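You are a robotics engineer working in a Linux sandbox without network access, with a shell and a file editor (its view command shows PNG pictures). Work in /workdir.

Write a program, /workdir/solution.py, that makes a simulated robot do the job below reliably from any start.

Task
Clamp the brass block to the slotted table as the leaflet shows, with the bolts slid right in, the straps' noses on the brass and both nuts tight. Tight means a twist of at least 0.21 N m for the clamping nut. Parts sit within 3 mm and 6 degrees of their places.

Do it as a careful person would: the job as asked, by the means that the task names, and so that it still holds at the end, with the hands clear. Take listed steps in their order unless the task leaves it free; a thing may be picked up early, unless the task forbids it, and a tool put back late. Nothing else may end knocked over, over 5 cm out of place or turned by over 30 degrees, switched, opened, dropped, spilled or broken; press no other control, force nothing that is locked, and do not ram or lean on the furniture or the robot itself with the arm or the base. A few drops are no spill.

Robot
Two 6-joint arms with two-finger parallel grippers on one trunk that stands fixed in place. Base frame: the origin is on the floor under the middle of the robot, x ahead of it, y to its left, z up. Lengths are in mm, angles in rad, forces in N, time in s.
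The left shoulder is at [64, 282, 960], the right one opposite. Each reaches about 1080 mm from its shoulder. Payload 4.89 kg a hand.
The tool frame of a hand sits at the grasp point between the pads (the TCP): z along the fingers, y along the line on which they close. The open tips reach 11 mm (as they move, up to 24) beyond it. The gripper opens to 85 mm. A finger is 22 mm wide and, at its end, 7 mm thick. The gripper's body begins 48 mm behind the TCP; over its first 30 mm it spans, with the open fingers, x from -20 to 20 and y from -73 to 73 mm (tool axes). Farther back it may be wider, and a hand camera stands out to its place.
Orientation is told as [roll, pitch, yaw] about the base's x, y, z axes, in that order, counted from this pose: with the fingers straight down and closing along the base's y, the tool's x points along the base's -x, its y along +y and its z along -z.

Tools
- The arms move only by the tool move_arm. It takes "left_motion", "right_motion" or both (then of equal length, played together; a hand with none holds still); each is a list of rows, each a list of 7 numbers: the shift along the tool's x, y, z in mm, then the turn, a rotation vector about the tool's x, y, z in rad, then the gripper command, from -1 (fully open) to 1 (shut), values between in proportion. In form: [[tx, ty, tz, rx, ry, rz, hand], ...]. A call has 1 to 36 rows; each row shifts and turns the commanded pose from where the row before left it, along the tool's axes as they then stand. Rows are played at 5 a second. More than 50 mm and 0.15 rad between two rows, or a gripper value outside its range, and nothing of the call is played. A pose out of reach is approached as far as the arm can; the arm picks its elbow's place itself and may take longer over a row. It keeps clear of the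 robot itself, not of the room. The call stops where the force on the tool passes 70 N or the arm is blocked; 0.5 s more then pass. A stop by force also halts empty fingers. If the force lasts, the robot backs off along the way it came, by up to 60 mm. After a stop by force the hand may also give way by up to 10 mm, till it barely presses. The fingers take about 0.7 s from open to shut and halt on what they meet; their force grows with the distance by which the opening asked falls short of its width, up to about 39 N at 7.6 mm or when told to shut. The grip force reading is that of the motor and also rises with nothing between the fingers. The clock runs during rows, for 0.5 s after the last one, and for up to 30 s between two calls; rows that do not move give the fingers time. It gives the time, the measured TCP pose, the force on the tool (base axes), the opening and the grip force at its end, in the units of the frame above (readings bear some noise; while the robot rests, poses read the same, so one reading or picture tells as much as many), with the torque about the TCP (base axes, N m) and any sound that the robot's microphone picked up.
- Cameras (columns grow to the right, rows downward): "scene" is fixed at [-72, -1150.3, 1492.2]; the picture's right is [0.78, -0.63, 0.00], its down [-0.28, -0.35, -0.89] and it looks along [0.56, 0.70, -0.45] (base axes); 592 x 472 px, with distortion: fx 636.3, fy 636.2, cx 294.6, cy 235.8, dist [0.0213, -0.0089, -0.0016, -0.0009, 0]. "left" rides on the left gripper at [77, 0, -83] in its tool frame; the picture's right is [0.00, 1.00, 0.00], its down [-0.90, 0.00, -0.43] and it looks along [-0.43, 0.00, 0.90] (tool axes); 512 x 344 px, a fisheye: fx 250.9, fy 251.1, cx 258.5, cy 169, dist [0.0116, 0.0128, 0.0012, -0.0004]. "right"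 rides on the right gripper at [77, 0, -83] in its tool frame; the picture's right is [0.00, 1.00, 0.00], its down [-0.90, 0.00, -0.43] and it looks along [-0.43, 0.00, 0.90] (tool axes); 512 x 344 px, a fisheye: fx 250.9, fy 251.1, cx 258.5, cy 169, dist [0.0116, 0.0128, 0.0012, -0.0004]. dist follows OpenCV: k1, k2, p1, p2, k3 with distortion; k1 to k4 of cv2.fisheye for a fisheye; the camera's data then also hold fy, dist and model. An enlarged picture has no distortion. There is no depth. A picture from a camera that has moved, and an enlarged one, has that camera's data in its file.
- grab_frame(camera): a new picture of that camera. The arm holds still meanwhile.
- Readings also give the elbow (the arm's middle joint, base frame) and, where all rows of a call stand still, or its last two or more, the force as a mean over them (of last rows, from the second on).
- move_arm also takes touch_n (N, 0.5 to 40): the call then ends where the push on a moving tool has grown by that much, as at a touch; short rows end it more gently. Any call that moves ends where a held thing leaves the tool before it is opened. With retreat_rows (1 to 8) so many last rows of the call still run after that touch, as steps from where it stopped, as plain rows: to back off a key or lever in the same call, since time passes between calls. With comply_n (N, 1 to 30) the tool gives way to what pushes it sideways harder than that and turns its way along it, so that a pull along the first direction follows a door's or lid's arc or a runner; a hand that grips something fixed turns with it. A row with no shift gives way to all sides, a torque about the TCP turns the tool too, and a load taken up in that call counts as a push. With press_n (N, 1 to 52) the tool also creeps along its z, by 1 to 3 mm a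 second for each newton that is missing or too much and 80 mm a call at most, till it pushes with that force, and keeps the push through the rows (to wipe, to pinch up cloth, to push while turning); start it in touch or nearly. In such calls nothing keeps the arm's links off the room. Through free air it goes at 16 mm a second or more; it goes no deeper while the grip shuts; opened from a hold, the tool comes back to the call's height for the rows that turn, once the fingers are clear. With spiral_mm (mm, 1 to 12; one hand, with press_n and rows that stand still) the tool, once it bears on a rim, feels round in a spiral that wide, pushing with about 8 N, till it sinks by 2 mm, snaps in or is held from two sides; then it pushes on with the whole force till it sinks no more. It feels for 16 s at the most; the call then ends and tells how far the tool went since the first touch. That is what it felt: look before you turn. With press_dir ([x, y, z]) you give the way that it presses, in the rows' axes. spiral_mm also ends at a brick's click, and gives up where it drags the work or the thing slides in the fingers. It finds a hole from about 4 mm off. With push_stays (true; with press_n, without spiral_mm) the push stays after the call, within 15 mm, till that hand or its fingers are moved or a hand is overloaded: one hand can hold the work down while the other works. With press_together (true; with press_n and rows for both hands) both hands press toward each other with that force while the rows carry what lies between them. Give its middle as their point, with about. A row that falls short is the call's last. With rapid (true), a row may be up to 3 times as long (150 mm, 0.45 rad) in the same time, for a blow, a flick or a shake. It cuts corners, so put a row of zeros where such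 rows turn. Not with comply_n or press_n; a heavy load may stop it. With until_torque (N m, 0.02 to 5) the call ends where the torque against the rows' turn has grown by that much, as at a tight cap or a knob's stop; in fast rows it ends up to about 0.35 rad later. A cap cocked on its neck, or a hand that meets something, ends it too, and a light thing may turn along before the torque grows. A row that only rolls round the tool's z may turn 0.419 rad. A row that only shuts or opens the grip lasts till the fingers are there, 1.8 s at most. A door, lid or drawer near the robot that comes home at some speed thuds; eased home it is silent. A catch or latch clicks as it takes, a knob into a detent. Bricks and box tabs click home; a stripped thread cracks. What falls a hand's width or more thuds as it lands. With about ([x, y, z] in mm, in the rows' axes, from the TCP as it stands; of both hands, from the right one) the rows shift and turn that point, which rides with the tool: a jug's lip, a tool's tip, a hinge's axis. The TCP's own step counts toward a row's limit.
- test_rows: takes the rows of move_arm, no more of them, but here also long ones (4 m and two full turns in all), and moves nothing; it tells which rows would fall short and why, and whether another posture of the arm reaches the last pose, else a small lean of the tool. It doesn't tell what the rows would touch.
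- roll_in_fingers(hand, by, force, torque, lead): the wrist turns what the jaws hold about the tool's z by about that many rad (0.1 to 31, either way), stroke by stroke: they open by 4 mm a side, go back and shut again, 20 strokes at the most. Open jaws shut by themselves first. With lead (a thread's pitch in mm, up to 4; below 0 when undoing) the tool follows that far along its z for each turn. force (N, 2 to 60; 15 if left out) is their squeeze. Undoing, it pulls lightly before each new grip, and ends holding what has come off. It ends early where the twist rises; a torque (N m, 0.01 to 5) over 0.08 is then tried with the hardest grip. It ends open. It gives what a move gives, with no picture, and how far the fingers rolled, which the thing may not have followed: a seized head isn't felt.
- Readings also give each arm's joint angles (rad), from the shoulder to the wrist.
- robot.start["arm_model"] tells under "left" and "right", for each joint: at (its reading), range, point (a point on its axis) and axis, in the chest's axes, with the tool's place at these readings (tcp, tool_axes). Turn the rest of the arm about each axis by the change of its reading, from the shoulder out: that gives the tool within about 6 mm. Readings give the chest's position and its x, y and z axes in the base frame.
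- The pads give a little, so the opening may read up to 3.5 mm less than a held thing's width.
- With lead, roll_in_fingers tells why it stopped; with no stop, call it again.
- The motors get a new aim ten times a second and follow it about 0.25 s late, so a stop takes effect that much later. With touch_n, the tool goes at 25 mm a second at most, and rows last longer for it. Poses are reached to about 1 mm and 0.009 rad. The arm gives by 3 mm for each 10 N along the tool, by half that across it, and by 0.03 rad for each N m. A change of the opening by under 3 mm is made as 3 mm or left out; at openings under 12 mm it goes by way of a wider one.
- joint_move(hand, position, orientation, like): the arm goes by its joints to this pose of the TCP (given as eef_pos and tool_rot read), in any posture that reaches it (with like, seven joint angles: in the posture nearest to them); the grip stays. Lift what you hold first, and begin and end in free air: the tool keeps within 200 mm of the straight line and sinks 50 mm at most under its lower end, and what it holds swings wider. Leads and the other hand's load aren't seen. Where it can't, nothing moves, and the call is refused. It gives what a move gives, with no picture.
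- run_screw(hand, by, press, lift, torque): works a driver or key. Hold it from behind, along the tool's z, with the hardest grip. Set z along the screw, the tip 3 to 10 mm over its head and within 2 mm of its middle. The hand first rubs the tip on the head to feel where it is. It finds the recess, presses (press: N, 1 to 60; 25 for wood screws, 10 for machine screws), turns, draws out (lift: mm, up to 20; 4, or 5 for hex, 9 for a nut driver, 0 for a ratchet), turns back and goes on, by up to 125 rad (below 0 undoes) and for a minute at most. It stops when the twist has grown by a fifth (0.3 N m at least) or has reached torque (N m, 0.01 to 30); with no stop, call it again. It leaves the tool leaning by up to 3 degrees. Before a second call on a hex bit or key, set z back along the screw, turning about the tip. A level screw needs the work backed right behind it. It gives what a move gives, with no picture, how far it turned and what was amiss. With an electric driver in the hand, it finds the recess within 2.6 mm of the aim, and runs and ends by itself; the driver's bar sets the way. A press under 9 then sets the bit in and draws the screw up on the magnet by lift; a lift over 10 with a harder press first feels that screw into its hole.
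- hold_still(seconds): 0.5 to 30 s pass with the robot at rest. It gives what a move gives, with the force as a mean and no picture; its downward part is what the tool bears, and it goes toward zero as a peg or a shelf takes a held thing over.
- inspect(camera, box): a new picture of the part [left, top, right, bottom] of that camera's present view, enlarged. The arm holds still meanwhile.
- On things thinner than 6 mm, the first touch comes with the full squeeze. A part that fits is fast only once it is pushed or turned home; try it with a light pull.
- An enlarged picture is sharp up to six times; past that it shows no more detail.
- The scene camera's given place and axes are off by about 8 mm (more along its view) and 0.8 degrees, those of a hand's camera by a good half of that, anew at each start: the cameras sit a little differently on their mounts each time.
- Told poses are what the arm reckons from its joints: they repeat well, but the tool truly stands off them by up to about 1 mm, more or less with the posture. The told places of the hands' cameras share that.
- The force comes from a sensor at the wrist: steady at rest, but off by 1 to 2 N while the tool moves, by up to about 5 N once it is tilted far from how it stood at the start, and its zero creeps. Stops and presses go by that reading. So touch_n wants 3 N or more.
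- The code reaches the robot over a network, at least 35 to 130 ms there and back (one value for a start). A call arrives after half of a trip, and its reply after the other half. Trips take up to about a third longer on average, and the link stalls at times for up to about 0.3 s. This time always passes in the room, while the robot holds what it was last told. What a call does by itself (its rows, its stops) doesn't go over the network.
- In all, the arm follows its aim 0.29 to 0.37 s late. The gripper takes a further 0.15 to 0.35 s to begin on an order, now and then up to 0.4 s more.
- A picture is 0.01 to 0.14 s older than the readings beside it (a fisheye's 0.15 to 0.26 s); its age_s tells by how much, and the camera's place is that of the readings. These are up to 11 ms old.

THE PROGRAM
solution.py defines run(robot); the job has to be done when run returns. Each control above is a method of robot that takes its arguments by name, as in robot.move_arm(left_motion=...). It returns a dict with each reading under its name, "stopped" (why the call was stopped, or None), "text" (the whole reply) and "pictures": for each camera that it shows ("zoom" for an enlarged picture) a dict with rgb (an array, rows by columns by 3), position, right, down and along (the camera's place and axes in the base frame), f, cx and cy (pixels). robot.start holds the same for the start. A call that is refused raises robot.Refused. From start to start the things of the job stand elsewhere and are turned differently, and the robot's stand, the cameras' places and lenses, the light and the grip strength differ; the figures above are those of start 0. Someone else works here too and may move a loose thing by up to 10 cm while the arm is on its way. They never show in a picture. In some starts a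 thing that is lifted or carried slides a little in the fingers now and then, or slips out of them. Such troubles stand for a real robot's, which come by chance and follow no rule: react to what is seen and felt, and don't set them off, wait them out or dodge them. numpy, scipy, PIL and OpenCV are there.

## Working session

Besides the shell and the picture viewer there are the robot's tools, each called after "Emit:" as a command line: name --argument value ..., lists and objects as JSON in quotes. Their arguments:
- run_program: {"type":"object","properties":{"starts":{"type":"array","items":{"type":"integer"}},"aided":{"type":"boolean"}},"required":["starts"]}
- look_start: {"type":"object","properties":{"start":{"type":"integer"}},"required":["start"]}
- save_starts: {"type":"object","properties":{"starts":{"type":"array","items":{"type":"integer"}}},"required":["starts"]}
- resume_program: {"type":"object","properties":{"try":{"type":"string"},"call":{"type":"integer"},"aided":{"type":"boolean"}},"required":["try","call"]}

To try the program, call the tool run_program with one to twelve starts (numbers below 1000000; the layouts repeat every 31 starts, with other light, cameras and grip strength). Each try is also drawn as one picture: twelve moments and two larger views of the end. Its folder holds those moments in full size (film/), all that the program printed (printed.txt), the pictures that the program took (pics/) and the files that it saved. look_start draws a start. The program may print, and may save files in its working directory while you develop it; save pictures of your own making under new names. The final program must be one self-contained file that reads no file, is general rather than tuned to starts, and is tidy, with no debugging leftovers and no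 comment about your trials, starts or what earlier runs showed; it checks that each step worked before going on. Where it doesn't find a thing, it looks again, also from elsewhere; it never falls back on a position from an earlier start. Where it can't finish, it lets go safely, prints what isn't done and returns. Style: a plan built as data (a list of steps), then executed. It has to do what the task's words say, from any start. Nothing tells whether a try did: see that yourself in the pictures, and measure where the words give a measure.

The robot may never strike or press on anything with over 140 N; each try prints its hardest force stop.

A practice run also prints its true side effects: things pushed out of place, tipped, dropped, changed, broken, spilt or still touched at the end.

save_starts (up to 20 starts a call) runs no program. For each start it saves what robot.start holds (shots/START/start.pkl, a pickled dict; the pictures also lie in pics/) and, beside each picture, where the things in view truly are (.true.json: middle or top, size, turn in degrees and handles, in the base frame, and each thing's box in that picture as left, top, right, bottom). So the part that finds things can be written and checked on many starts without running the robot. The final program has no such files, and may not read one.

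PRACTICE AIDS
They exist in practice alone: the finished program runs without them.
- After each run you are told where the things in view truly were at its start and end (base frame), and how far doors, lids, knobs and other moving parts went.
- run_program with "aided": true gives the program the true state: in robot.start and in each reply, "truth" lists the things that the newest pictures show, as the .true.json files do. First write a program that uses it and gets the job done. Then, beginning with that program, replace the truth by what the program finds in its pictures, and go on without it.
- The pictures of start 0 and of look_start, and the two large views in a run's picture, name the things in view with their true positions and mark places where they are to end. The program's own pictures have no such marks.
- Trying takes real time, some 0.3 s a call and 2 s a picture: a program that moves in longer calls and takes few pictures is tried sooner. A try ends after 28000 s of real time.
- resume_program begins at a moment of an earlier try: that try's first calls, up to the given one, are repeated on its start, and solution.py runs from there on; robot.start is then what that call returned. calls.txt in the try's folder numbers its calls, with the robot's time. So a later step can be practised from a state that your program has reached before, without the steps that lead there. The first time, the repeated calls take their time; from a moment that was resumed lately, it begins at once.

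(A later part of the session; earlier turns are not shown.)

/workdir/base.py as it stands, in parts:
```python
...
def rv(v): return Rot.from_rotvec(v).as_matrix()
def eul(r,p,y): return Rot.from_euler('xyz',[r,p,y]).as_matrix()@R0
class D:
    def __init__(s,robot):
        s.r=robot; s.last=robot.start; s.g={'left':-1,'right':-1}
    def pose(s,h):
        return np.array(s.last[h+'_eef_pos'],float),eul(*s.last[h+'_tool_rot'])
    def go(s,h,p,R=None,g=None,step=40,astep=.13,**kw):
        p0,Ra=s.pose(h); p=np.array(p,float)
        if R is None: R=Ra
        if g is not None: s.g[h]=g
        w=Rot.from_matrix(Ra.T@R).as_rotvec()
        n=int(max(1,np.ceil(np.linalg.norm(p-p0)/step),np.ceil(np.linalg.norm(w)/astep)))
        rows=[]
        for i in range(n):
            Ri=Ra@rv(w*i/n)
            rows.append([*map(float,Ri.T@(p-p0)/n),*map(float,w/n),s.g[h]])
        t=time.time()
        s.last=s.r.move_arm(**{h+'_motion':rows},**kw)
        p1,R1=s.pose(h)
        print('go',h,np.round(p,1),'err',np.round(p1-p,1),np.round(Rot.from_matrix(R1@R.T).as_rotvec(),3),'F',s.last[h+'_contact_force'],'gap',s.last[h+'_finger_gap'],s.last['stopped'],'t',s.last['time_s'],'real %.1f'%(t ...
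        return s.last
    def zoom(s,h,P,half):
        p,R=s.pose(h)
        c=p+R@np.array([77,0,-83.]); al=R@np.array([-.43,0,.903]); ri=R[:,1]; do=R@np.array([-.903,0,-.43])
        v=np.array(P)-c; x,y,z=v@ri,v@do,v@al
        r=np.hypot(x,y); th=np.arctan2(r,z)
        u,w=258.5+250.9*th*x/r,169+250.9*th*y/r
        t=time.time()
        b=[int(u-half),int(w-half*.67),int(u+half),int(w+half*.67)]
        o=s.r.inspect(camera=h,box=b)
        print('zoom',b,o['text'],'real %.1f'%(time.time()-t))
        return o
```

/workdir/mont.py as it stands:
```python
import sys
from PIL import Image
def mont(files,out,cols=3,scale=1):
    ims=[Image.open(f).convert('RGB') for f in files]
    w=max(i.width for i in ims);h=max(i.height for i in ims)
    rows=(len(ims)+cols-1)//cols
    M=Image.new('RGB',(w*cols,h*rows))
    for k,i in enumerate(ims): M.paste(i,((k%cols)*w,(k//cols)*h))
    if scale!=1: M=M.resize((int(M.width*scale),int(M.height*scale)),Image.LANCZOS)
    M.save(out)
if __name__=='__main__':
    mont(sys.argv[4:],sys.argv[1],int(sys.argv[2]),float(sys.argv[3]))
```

```bash
cd /workdir; cat runs/004_start0/printed.txt | head -60;  python3 mont.py tmp/m.png 3 1 runs/004_start0/pics/*zoom.png
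```

```text
go right [ 720. -187.  950.] err [-0.4 -0.2 -0.2] [0.    0.001 0.   ] F [0.8, 0.0, 0.5] gap 85.3 None t 2.1 real 0.6
zero rows
    [720.0, -186.9, 949.8] [0.0, 0.0, 0.0] [0.2, -0.3, -0.1] 85.3 0.2 None 3.1
    [720.0, -187.0, 949.9] [0.0, 0.0, 0.0] [0.5, -0.3, -0.3] 85.3 0.1 None 4.1
    [720.0, -187.0, 949.9] [0.0, 0.0, 0.0] [0.5, -0.2, -0.4] 85.3 0.1 None 5.0
0.3 steps
    [720.0, -187.0, 949.9] [0.0, 0.0, 0.0] [0.6, -0.2, -0.2] 85.3 0.1 None 6.0
    [719.4, -186.3, 950.0] [0.0, 0.0, 0.0] [0.6, -0.2, -0.1] 85.3 0.1 None 7.0
    [719.4, -186.3, 950.0] [0.0, 0.0, 0.0] [0.3, 0.0, -0.1] 85.3 0.0 None 7.9
    [718.6, -187.0, 949.9] [0.0, 0.0, 0.0] [0.6, -0.3, 0.1] 85.3 0.0 None 8.9
    [718.5, -186.9, 949.9] [0.0, 0.0, 0.0] [0.6, -0.4, -0.2] 85.3 0.1 None 9.9
    [718.5, -186.9, 949.9] [0.0, 0.0, 0.0] [0.8, -0.1, -0.4] 85.3 0.0 None 10.8
rot steps
    [718.5, -186.9, 949.9] [0.0, 0.0, 0.0] [0.5, -0.2, 0.0] 85.3 0.1 None 11.8
    [718.5, -186.9, 949.9] [0.0, 0.0, 0.0] [0.8, -0.1, -0.1] 85.3 0.1 None 12.8
    [718.2, -186.7, 949.9] [-0.009, -0.002, 0.0] [0.4, -0.2, 0.0] 85.3 0.1 None 13.7
    [718.2, -186.8, 949.9] [-0.007, -0.002, 0.0] [0.6, -0.3, 0.1] 85.3 0.1 None 14.7
corr
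go right [ 780. -100.  900.] err [-0.2  0.  -0.4] [-0.007  0.001  0.   ] F [0.0, -0.1, 0.2] gap 85.3 None t 16.2 real 0.4
go right [ 780. -100.  900.] err [ 0.3 -0.4  0.4] [ 0.005  0.002 -0.002] F [0.2, 0.4, 1.0] gap 85.3 None t 17.2 real 0.5
go right [ 780. -100.  900.] err [-0.6  0.2 -0.6] [ 0.002  0.002 -0.002] F [0.1, 0.1, 0.4] gap 85.3 None t 18.2 real 0.3
go right [ 780. -100.  900.] err [ 0.4 -0.6  0.6] [-0.004 -0.005 -0.001] F [0.4, 0.0, 0.0] gap 85.3 None t 19.1 real 0.3
go right [ 850. -200.  870.] err [0.4 1.  0.1] [0.    0.    0.005] F [0.1, 0.1, 0.2] gap 85.3 None t 20.7 real 0.4
go right [ 850. -200.  870.] err [-0.3  0.1 -0.1] [-0.002 -0.002 -0.004] F [0.7, 0.4, 0.3] gap 85.3 None t 21.7 real 0.3
go right [ 850. -200.  870.] err [ 0.5 -0.1  0. ] [0.003 0.005 0.005] F [-0.4, 0.1, 0.4] gap 85.3 None t 22.6 real 0.4
go right [ 850. -200.  870.] err [-0.2 -0.1 -0.2] [-0.002 -0.002 -0.003] F [0.6, 0.0, 0.7] gap 85.3 None t 23.6 real 0.3
tips
go right [ 700. -187.  825.] err [ 0.1 -0.2  0.4] [-0.002 -0.005 -0.006] F [0.2, 0.7, -0.1] gap 85.3 None t 25.1 real 0.4
    [700.2, -187.1, 825.3] [-0.002, -0.002, -0.003] [0.5, 0.6, 0.1] 85.3 0.0 None 26.7
    [700.1, -187.5, 791.0] [0.0, 0.0, -0.003] [0.5, -0.1, 1.7] 85.3 0.5 stopped in row 20 (right hand): the force on the tool changed by as much as was asked; the commanded pose now lies on the row's line, as far along as the tool got 31.2

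go right [ 700. -187.  825.] err [ 0.   0.  -0.1] [ 0.    -0.002  0.005] F [0.5, 0.1, -0.3] gap 64.5 None t 32.9 real 0.4
    [700.0, -186.9, 824.9] [0.0, -0.002, 0.005] [0.3, 0.0, 0.0] 64.5 0.0 None 34.5
    [699.8, -187.2, 797.8] [0.0, 0.0, 0.005] [0.5, -0.5, 1.8] 64.5 0.0 stopped in row 16 (right hand): the force on the tool changed by as much as was asked; the commanded pose now lies on the row's line, as far along as the tool got 38.5

go right [ 700. -187.  825.] err [ 0.5  0.6 -0.2] [ 0.     0.    -0.004] F [0.5, -0.2, -1.3] gap 51.3 None t 40.2 real 0.6
    [700.5, -186.4, 824.7] [0.0, 0.0, -0.004] [0.4, -0.2, -1.2] 51.3 0.0 None 41.8
    [700.3, -186.6, 800.9] [0.0, 0.0, -0.004] [0.4, 0.7, 0.6] 51.3 0.0 stopped in row 15 (right hand): the force on the tool changed by as much as was asked; the commanded pose now lies on the row's line, as far along as the tool got 45.2

go right [ 700. -187.  825.] err [-0.3 -0.3 -0.1] [0.    0.    0.005] F [0.4, 0.0, -0.6] gap 42.4 None t 46.9 real 0.6
    [699.7, -187.3, 824.9] [0.0, 0.0, 0.005] [0.3, 0.1, -0.6] 42.4 0.2 None 48.5
    [699.9, -186.8, 802.4] [0.0, 0.0, 0.005] [0.4, 0.4, 1.1] 42.4 0.0 stopped in row 14 (right hand): the force on the tool changed by as much as was asked; the commanded pose now lies on the row's line, as far along as the tool got 51.8

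go right [ 700. -187.  825.] err [-0.1  0.2  0.3] [ 0.     0.    -0.004] F [0.3, -0.3, -0.4] gap 30.5 None t 53.5 real 0.6
    [699.9, -186.8, 825.2] [0.0, 0.0, -0.004] [0.3, -0.6, -0.2] 30.5 0.1 None 55.1
    [700.0, -186.8, 803.6] [0.0, 0.0, -0.004] [0.5, -0.1, 1.0] 30.5 0.1 stopped in row 13 (right hand): the force on the tool changed by as much as was asked; the commanded pose now lies on the row's line, as far along as the tool got 58.3

go right [ 700. -187.  825.] err [-0.2  0.3 -0.4] [0.    0.    0.005] F [1.0, 0.7, -0.2] gap 17.3 None t 60.0 real 0.6
    [699.8, -186.7, 824.5] [0.0, 0.0, 0.005] [1.0, 0.9, -0.3] 17.3 0.1 None 61.5
    [699.4, -186.9, 804.2] [0.0, 0.0, 0.005] [0.4, 0.7, 1.2] 17.3 0.0 stopped in row 13 (right hand): the force on the tool changed by as much as was asked; the commanded pose now lies on the row's line, as far along as the tool got 64.7

go right [ 700. -187.  825.] err [ 0.4 -0.4 -0.2] [ 0.     0.    -0.004] F [0.4, 0.4, -0.7] gap 0.0 None t 66.3 real 0.6
    [700.4, -187.4, 824.7] [0.0, 0.0, -0.004] [0.4, 0.5, -0.7] 0.0 27.9 None 67.9
    [700.5, -187.7, 804.1] [0.0, 0.0, -0.004] [1.1, 0.1, 1.3] 0.0 28.0 stopped in row 13 (right hand): the force on the tool changed by as much as was asked; the commanded pose now lies on the row's line, as far along as the tool got 71.0
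time_s: 71.0
left_eef_pos: [570.1, 299.3, 1087.0]
left_tool_rot: [-0.002, -0.002, 0.0]
left_contact_force: [0.0, 0.3, 0.1]
left_wrist_torque: [-0.04, -0.02, 0.0]
left_finger_gap: 85.3Traceback (most recent call last):
  File "/workdir/mont.py", line 12, in <module>
    mont(sys.argv[4:],sys.argv[1],int(sys.argv[2]),float(sys.argv[3]))
    ~~~~^^^^^^^^^^^^^^^^^^^^^^^^^^^^^^^^^^^^^^^^^^^^^^^^^^^^^^^^^^^^^^
  File "/workdir/mont.py", line 4, in mont
    ims=[Image.open(f).convert('RGB') for f in files]
         ~~~~~~~~~~^^^
    fp = builtins.open(filename, "rb")
FileNotFoundError: [Errno 2] No such file or directory: 'runs/004_start0/pics/*zoom.png'
```

View /workdir/tmp/m.png

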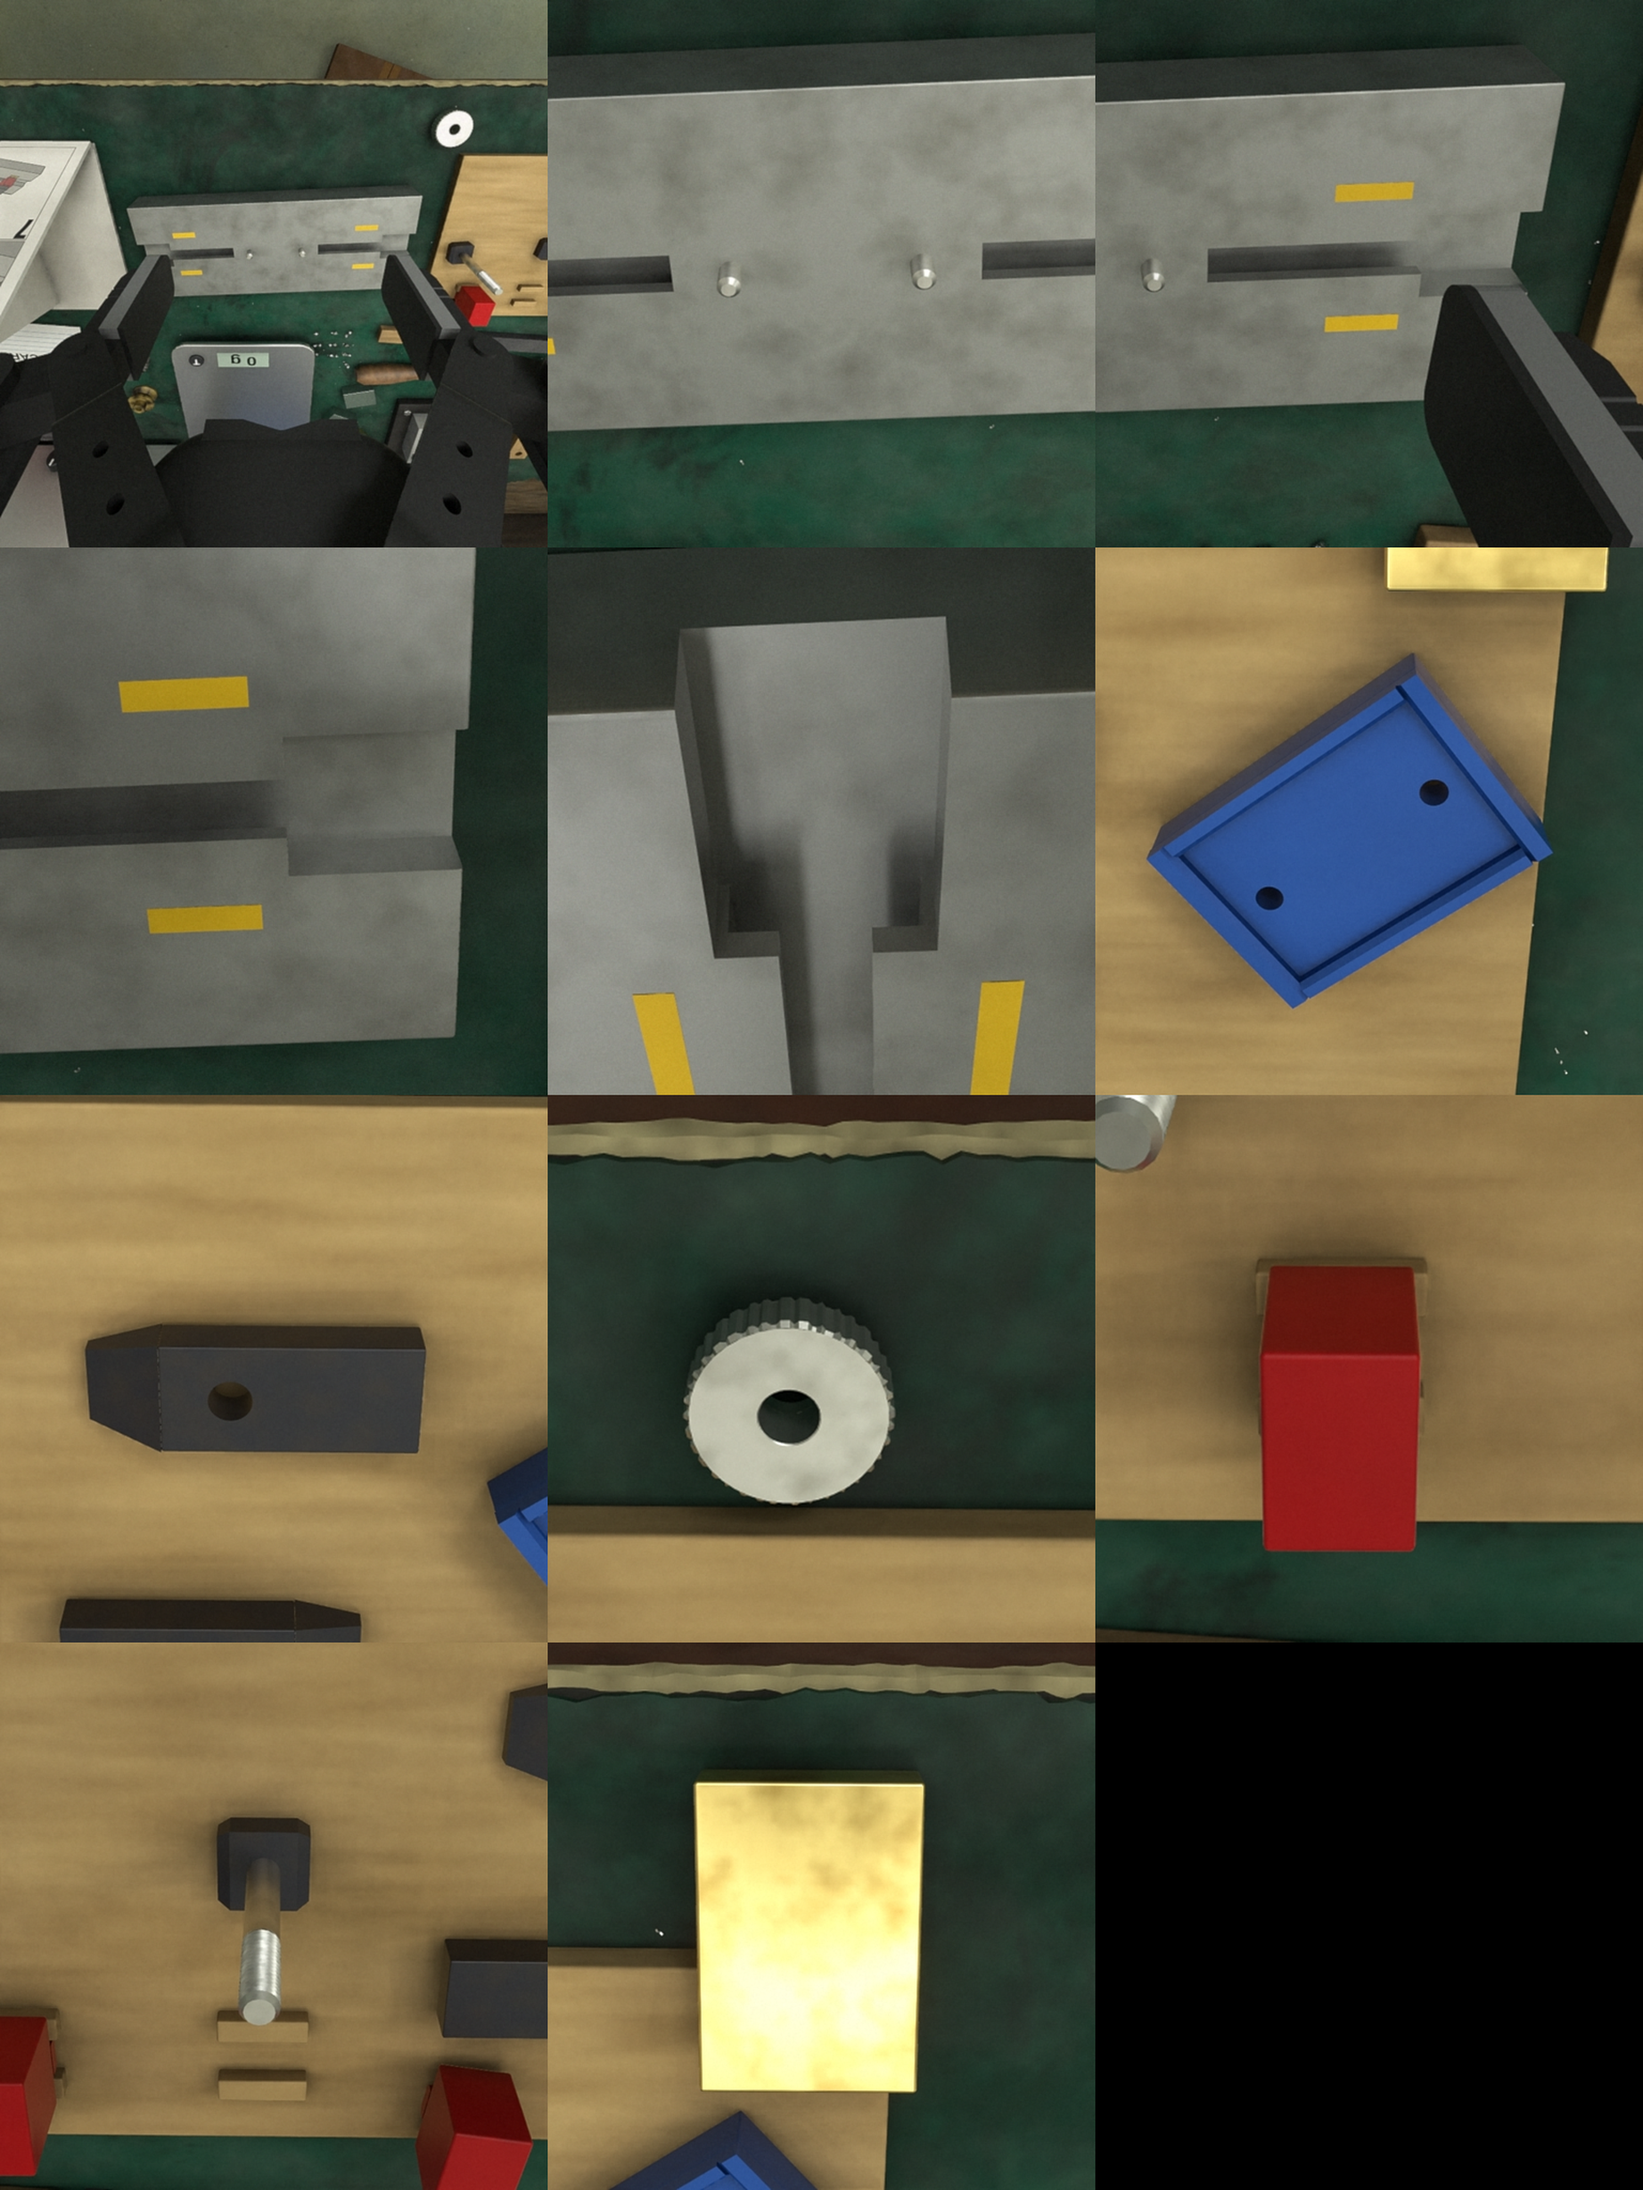

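```bash
cd /workdir
python3 - <<'E'
s=open('base.py').read()
s=s.replace("b=[int(u-half),int(w-half*.67),int(u+half),int(w+half*.67)]","b=[max(0,int(u-half)),max(0,int(w-half*.67)),min(512,int(u+half)),min(344,int(w+half*.67))]")
s=s.replace("print('zoom',b,o['text'],'real %.1f'%(time.time()-t))","LOG.append((h,dict(o['pictures']['zoom']),{k:v for k,v in s.last.items() if k.startswith(h)},list(P)))")
s=s.replace("print('go',h,","if s.last['stopped'] or np.linalg.norm(p1-p)>3: print('go',h,")
s=s.replace("class D:","LOG=[]\nclass D:")
s+='''    def view(s,h,P,dist,tilt,az,yaw=None):
        """camera at dist from P, looking down with tilt toward azimuth az; tool z leans accordingly"""
        R=rv([0,0,az])@eul(0,-(tilt-.445),0)
        al=R@np.array([-.43,0,.903])
        p=np.array(P)-al*dist-R@np.array([77,0,-83.])
        s.go(h,p,R)
        s.last=s.r.hold_still(seconds=.6)
'''
open('base.py','w').write(s)
E
cp base.py solution.py; cat >> solution.py <<'E'
import pickle
def run(robot):
    d=D(robot)
    T=np.array([800,-187,806.])
    for az,tilt,dist in ((0,.45,260),(1.5,.45,260),(2.8,.45,260),(1.5,.8,240),(0,.8,240),(-1.2,.3,280),(0,.15,220),(.7,.6,200),(2.2,.7,220)):
        d.view('right',T,dist,tilt,az); d.zoom('right',T,125)
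    E=T+[-5,90,-5]
    for az,tilt,dist in ((0,.6,170),(-1.5,.9,190),(-1.5,.45,170),(1.5,.7,170)):
        d.view('right',E,dist,tilt,az); d.zoom('right',E,62)
    d.view('right',T,170,.9,0); d.zoom('right',T,70)
    d.go('right',[650,-300,1000],eul(0,0,0),g=-1)
    for P,h in (([797,267,796],65),([772,170,794],55),([692,110,786],43),([866,15,805],43),([807,81,818],55),([704,296,794],60)):
        for az,tilt in ((0,.45),(-.3,1.0),(-1.5,.9),(-.8,.65)):
            d.view('left',P,210,tilt,az); d.zoom('left',P,h)
    d.go('left',[650,330,1000],eul(0,0,0))
    d.go('left',[650,250,1100],eul(-1.15,0,0)@rv([0,0,1.57]))
    d.go('right',[650,-60,1000],eul(0,0,0),g=-1)
    for yaw in (0,1.57):
      for g in (-1,.3,1):
        d.go('right',[650,-60,1000],eul(0,0,yaw),g=g)
        robot.move_arm(right_motion=[[0,0,0,0,0,0,g]]*4)
        d.zoom('left',[650,-60,1075],75)
    pickle.dump(LOG,open('log.pkl','wb'))
E
```

```text
(no output)
```

Emit:
run_program --starts '[0]'

```text
start 0: the program ran to its end; ended at 174 s after 136 calls; force stops 0; side effects: none; picture: runs/005_start0/film.png
truly, at the start (base frame, mm): slotted table middle [800.0, -187.0, 797.0], turned -87.0 degrees; nest plate middle [797.0, 267.0, 796.0], turned 127.0 degrees; brass block middle [704.0, 296.0, 794.0], turned 180.0 degrees; slot bolt middle [807.0, 81.0, 818.0], turned -90.0 degrees; heel block middle [884.0, 136.0, 803.0], turned 81.0 degrees; strap clamp middle [772.0, 170.0, 794.0], turned 90.0 degrees; slot bolt middle [811.0, -6.0, 818.0], turned -85.0 degrees; heel block middle [866.0, 15.0, 805.0], turned -90.0 degrees; strap clamp middle [842.0, 161.0, 794.0], turned -90.0 degrees; clamping nut middle [692.0, 110.0, 786.0], turned -43.0 degrees; clamping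 nut middle [691.0, -42.0, 786.0], turned -28.0 degrees; clamp set board middle [807.0, 143.0, 787.0], turned -90.0 degrees; large screwdriver middle [794.0, 592.0, 792.0], turned -112.0 degrees
truly, at the end (base frame, mm): slotted table middle [800.0, -187.0, 797.0], turned -87.0 degrees; nest plate middle [797.0, 267.0, 796.0], turned 127.0 degrees; brass block middle [704.0, 296.0, 794.0], turned 180.0 degrees; slot bolt middle [807.0, 81.0, 818.0], turned -90.0 degrees; heel block middle [884.0, 136.0, 803.0], turned 81.0 degrees; strap clamp middle [772.0, 170.0, 794.0], turned 90.0 degrees; slot bolt middle [811.0, -6.0, 818.0], turned -85.0 degrees; heel block middle [866.0, 15.0, 805.0], turned -90.0 degrees; strap clamp middle [842.0, 161.0, 794.0], turned -90.0 degrees; clamping nut middle [692.0, 110.0, 786.0], turned -43.0 degrees; clamping nut middle [691.0, -42.0, 786.0], turned -28.0 degrees; clamp set board middle [807.0, 143.0, 787.0], turned -90.0 degrees; emery stick middle [941.0, 45.0, 785.0], turned 85.0 degrees; hand file middle [988.0, 35.0, 791.0], turned 94.0 degrees; digital scale tare button middle [959.0, -280.0, 799.0], slid to -0.0 (shut 0.0, open 2.0); drill lever middle [1086.0, 4.0, 1043.0], turned to -0.0 degrees (shut 0.0, open 72.0)
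truly, parts that move: digital scale tare button slides from 0 (shut) to 2 (open) mm: -0 at the start, -0 to -0 on the way, -0 at the end; table clamp screw turns from 0 (shut) to 360 (open) degrees: 0 at the start, 0 to 0 on the way, 0 at the end; drill lever turns from 0 (shut) to 72 (open) degrees: -0 at the start, -0 to -0 on the way, -0 at the end
```

```bash
cd /workdir; cat runs/005_start0/printed.txt | cut -c1-200; ls runs/005_start0; python3 mont.py tmp/m.png 3 1 $(ls runs/005_start0/pics/*zoom.png | tail -6)
```

```text
calls.txt
film
film.png
log.pkl
pics
printed.txt
solution.py
```

View /workdir/tmp/m.png

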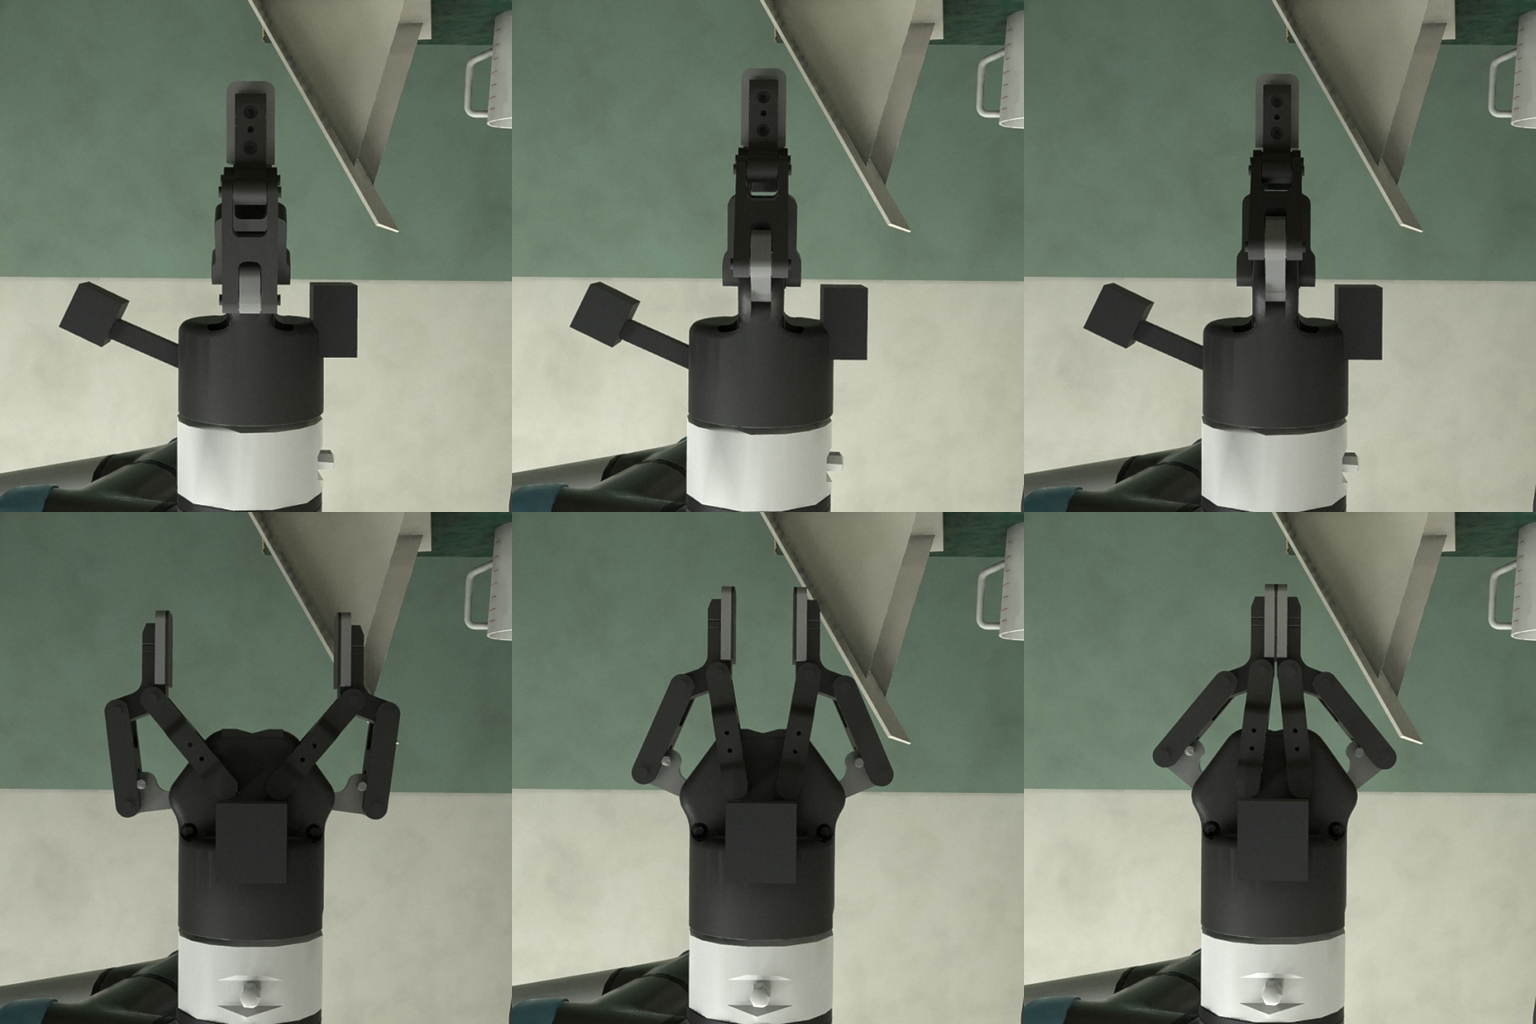

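```bash
cd /workdir
python3 - <<'E'
import pickle,numpy as np,cv2
L=pickle.load(open('runs/005_start0/log.pkl','rb'))
idx=[15,16,19,20,23,24,27,28,31,32,33,13]
ims=[L[i][1]['rgb'][40:470,20:490] for i in idx]
M=np.vstack([np.hstack(ims[k:k+4]) for k in (0,4,8)])
cv2.imwrite('tmp/m.png',M[...,::-1])
E
```

```text
(no output)
```

View /workdir/tmp/m.png

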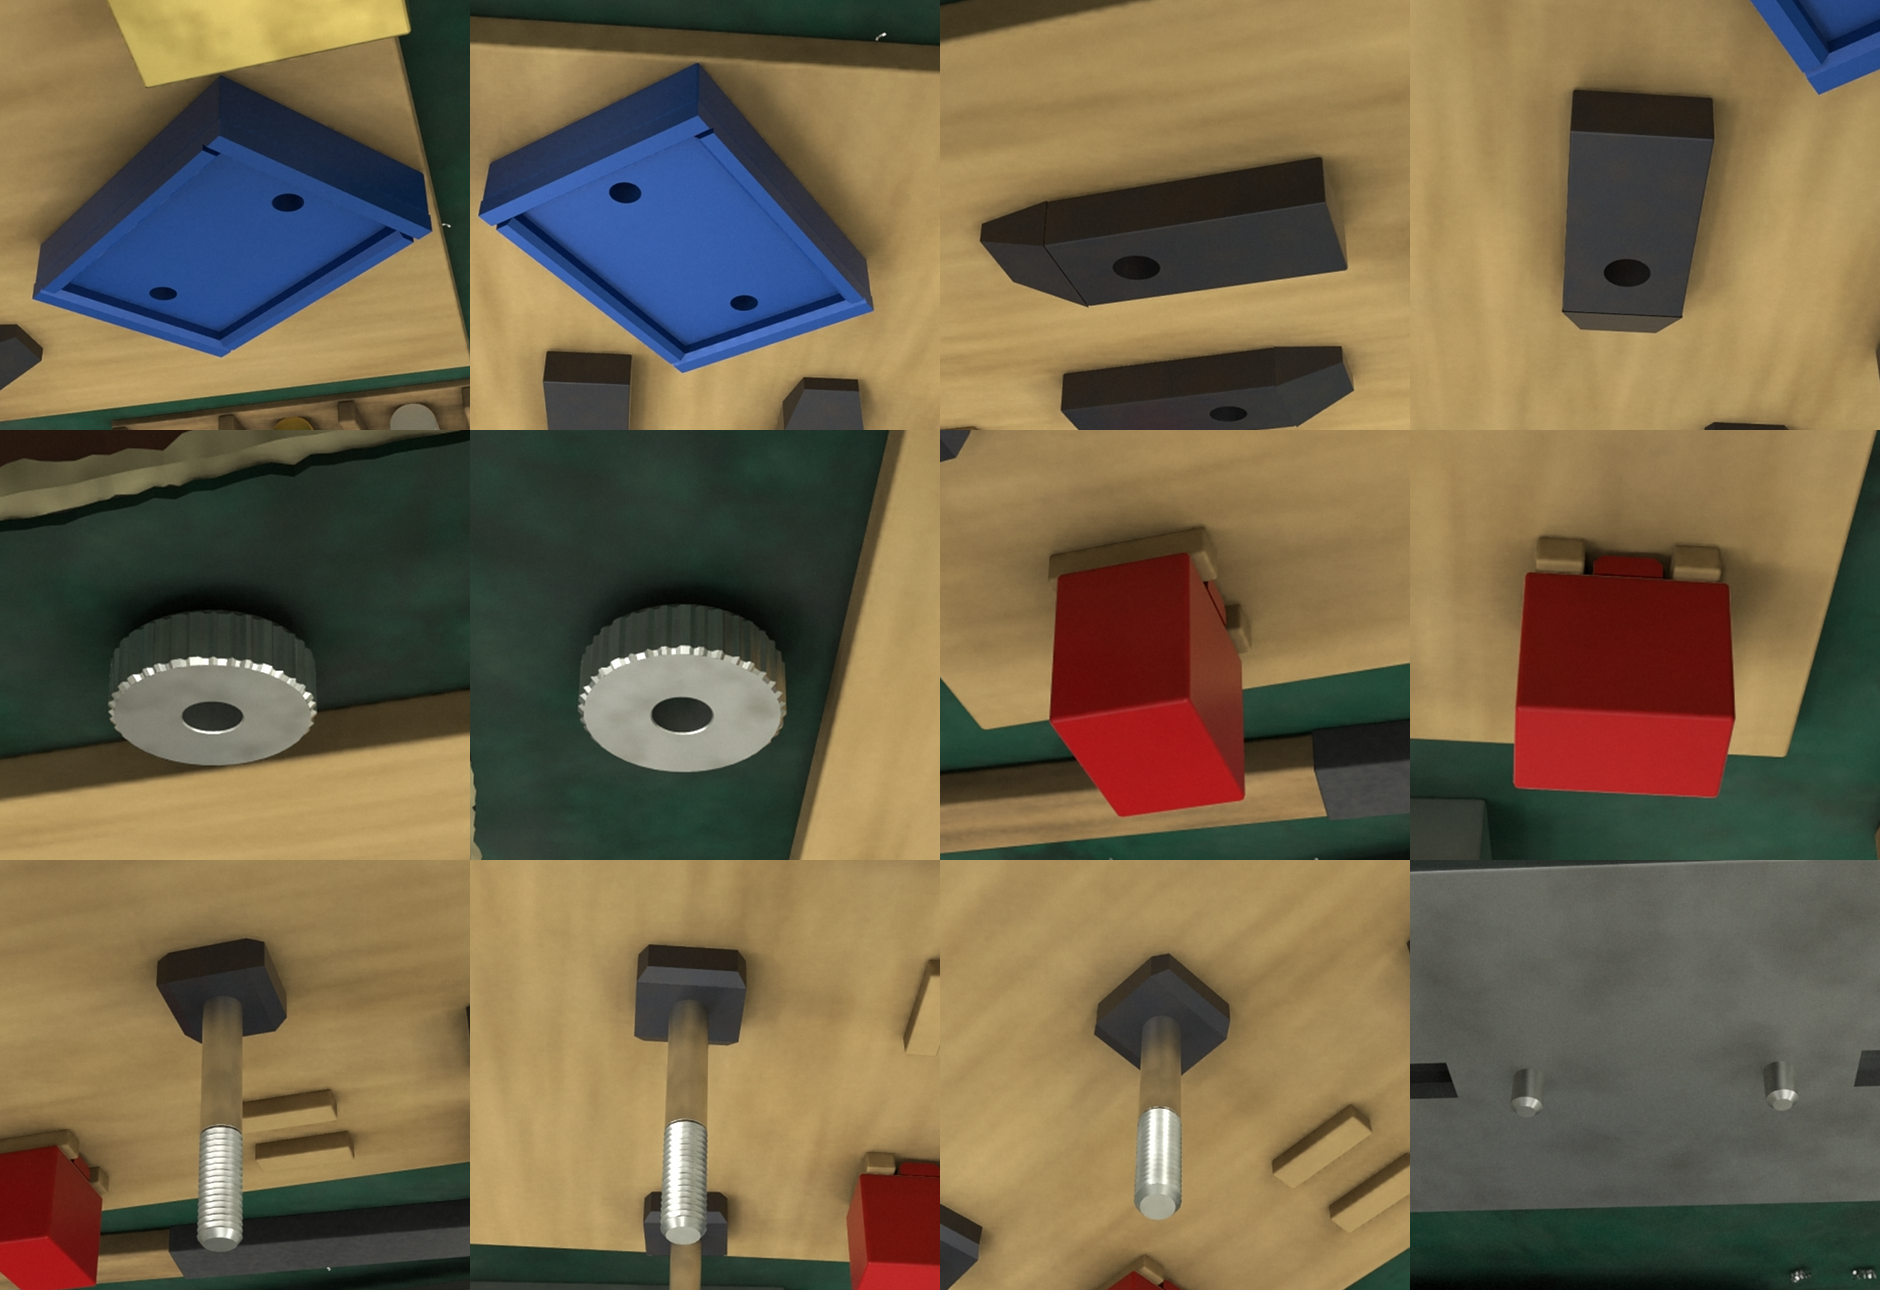

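```bash
cd /workdir; python3 - <<'E'
import pickle,numpy as np
from base import *
L=pickle.load(open('runs/005_start0/log.pkl','rb'))
for h,p,st,P in L[:14]+L[14:38:3]:
    R=eul(*st[h+'_tool_rot']); d=p['position']-np.array(st[h+'_eef_pos'])
    print(h,np.round(R.T@d,1),'world dev',np.round(d-R@[76.8,0,-82.8],1),np.round(R.T@p['along'],3),np.round(R.T@p['right'],3))
E
```

```text
right [ 76.6   0.6 -82.5] world dev [ 0.2  0.6 -0.3] [-0.43  -0.     0.903] [-0.  1.  0.]
right [ 76.5  -0.6 -82.4] world dev [ 0.6  0.2 -0.4] [-0.432  0.     0.902] [0.001 1.    0.   ]
right [ 77.   -0.4 -82.4] world dev [ 0.4  0.3 -0.4] [-0.43   0.001  0.903] [ 0.002  1.    -0.   ]
right [ 76.6  -0.1 -82.6] world dev [ 0.1  0.3 -0.1] [-0.431  0.     0.902] [ 0.  1. -0.]
right [ 76.4   0.3 -82.6] world dev [ 0.4  0.3 -0. ] [-0.429  0.     0.903] [0.001 1.    0.   ]
right [ 77.    0.6 -82.8] world dev [0.5 0.4 0. ] [-0.429  0.     0.903] [0.001 1.    0.   ]
right [ 76.3   0.4 -82.4] world dev [ 0.4  0.4 -0.5] [-0.431  0.001  0.902] [ 0.001  1.    -0.   ]
right [ 76.2  -0.1 -82.5] world dev [ 0.6  0.4 -0.2] [-0.43   0.001  0.903] [ 0.001  1.    -0.001]
right [ 76.8  -0.4 -82.4] world dev [ 0.3  0.3 -0.4] [-0.43  -0.     0.903] [0.002 1.    0.001]
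right [ 76.4   0.3 -82.6] world dev [ 0.4  0.3 -0.2] [-0.429  0.001  0.903] [ 0.001  1.    -0.   ]
right [ 77.4   0.5 -83. ] world dev [ 0.4  0.6 -0.1] [-0.429  0.001  0.903] [ 0.001  1.    -0.   ]
right [ 77.4   0.7 -82.5] world dev [ 0.6  0.6 -0.3] [-0.429  0.001  0.903] [ 0.     1.    -0.001]
right [ 76.3  -0.5 -82.3] world dev [ 0.6  0.5 -0.4] [-0.431  0.001  0.902] [ 0.     1.    -0.001]
right [ 76.6   0.3 -82.4] world dev [ 0.3  0.3 -0.2] [-0.431  0.001  0.902] [-0.     1.    -0.001]
left [ 77.2   0.7 -83.3] world dev [-0.4  0.7  0.5] [-0.43   0.002  0.903] [ 0.001  1.    -0.001]
left [ 77.8   0.7 -83.5] world dev [-0.3  1.3  0.5] [-0.43   0.     0.903] [-0.  1. -0.]
left [ 77.7  -0.1 -83.6] world dev [-0.2  1.2  0.4] [-0.43   0.001  0.903] [ 0.001  1.    -0.001]
left [ 77.1   1.1 -83.7] world dev [-0.3  1.3  0.6] [-0.43  -0.     0.903] [-0.  1.  0.]
left [ 77.    0.9 -83.3] world dev [-0.3  0.9  0.5] [-0.431  0.001  0.902] [-0.001  1.    -0.001]
left [ 77.8   0.6 -83.4] world dev [-0.4  1.2  0.4] [-0.431 -0.001  0.903] [-0.  1.  0.]
left [ 77.7   0.2 -83.6] world dev [0.2 1.2 0.3] [-0.43   0.     0.903] [0.001 1.    0.   ]
left [ 77.2   0.7 -83.6] world dev [-0.5  0.9  0.5] [-0.43   0.001  0.903] [-0.     1.    -0.001]
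```

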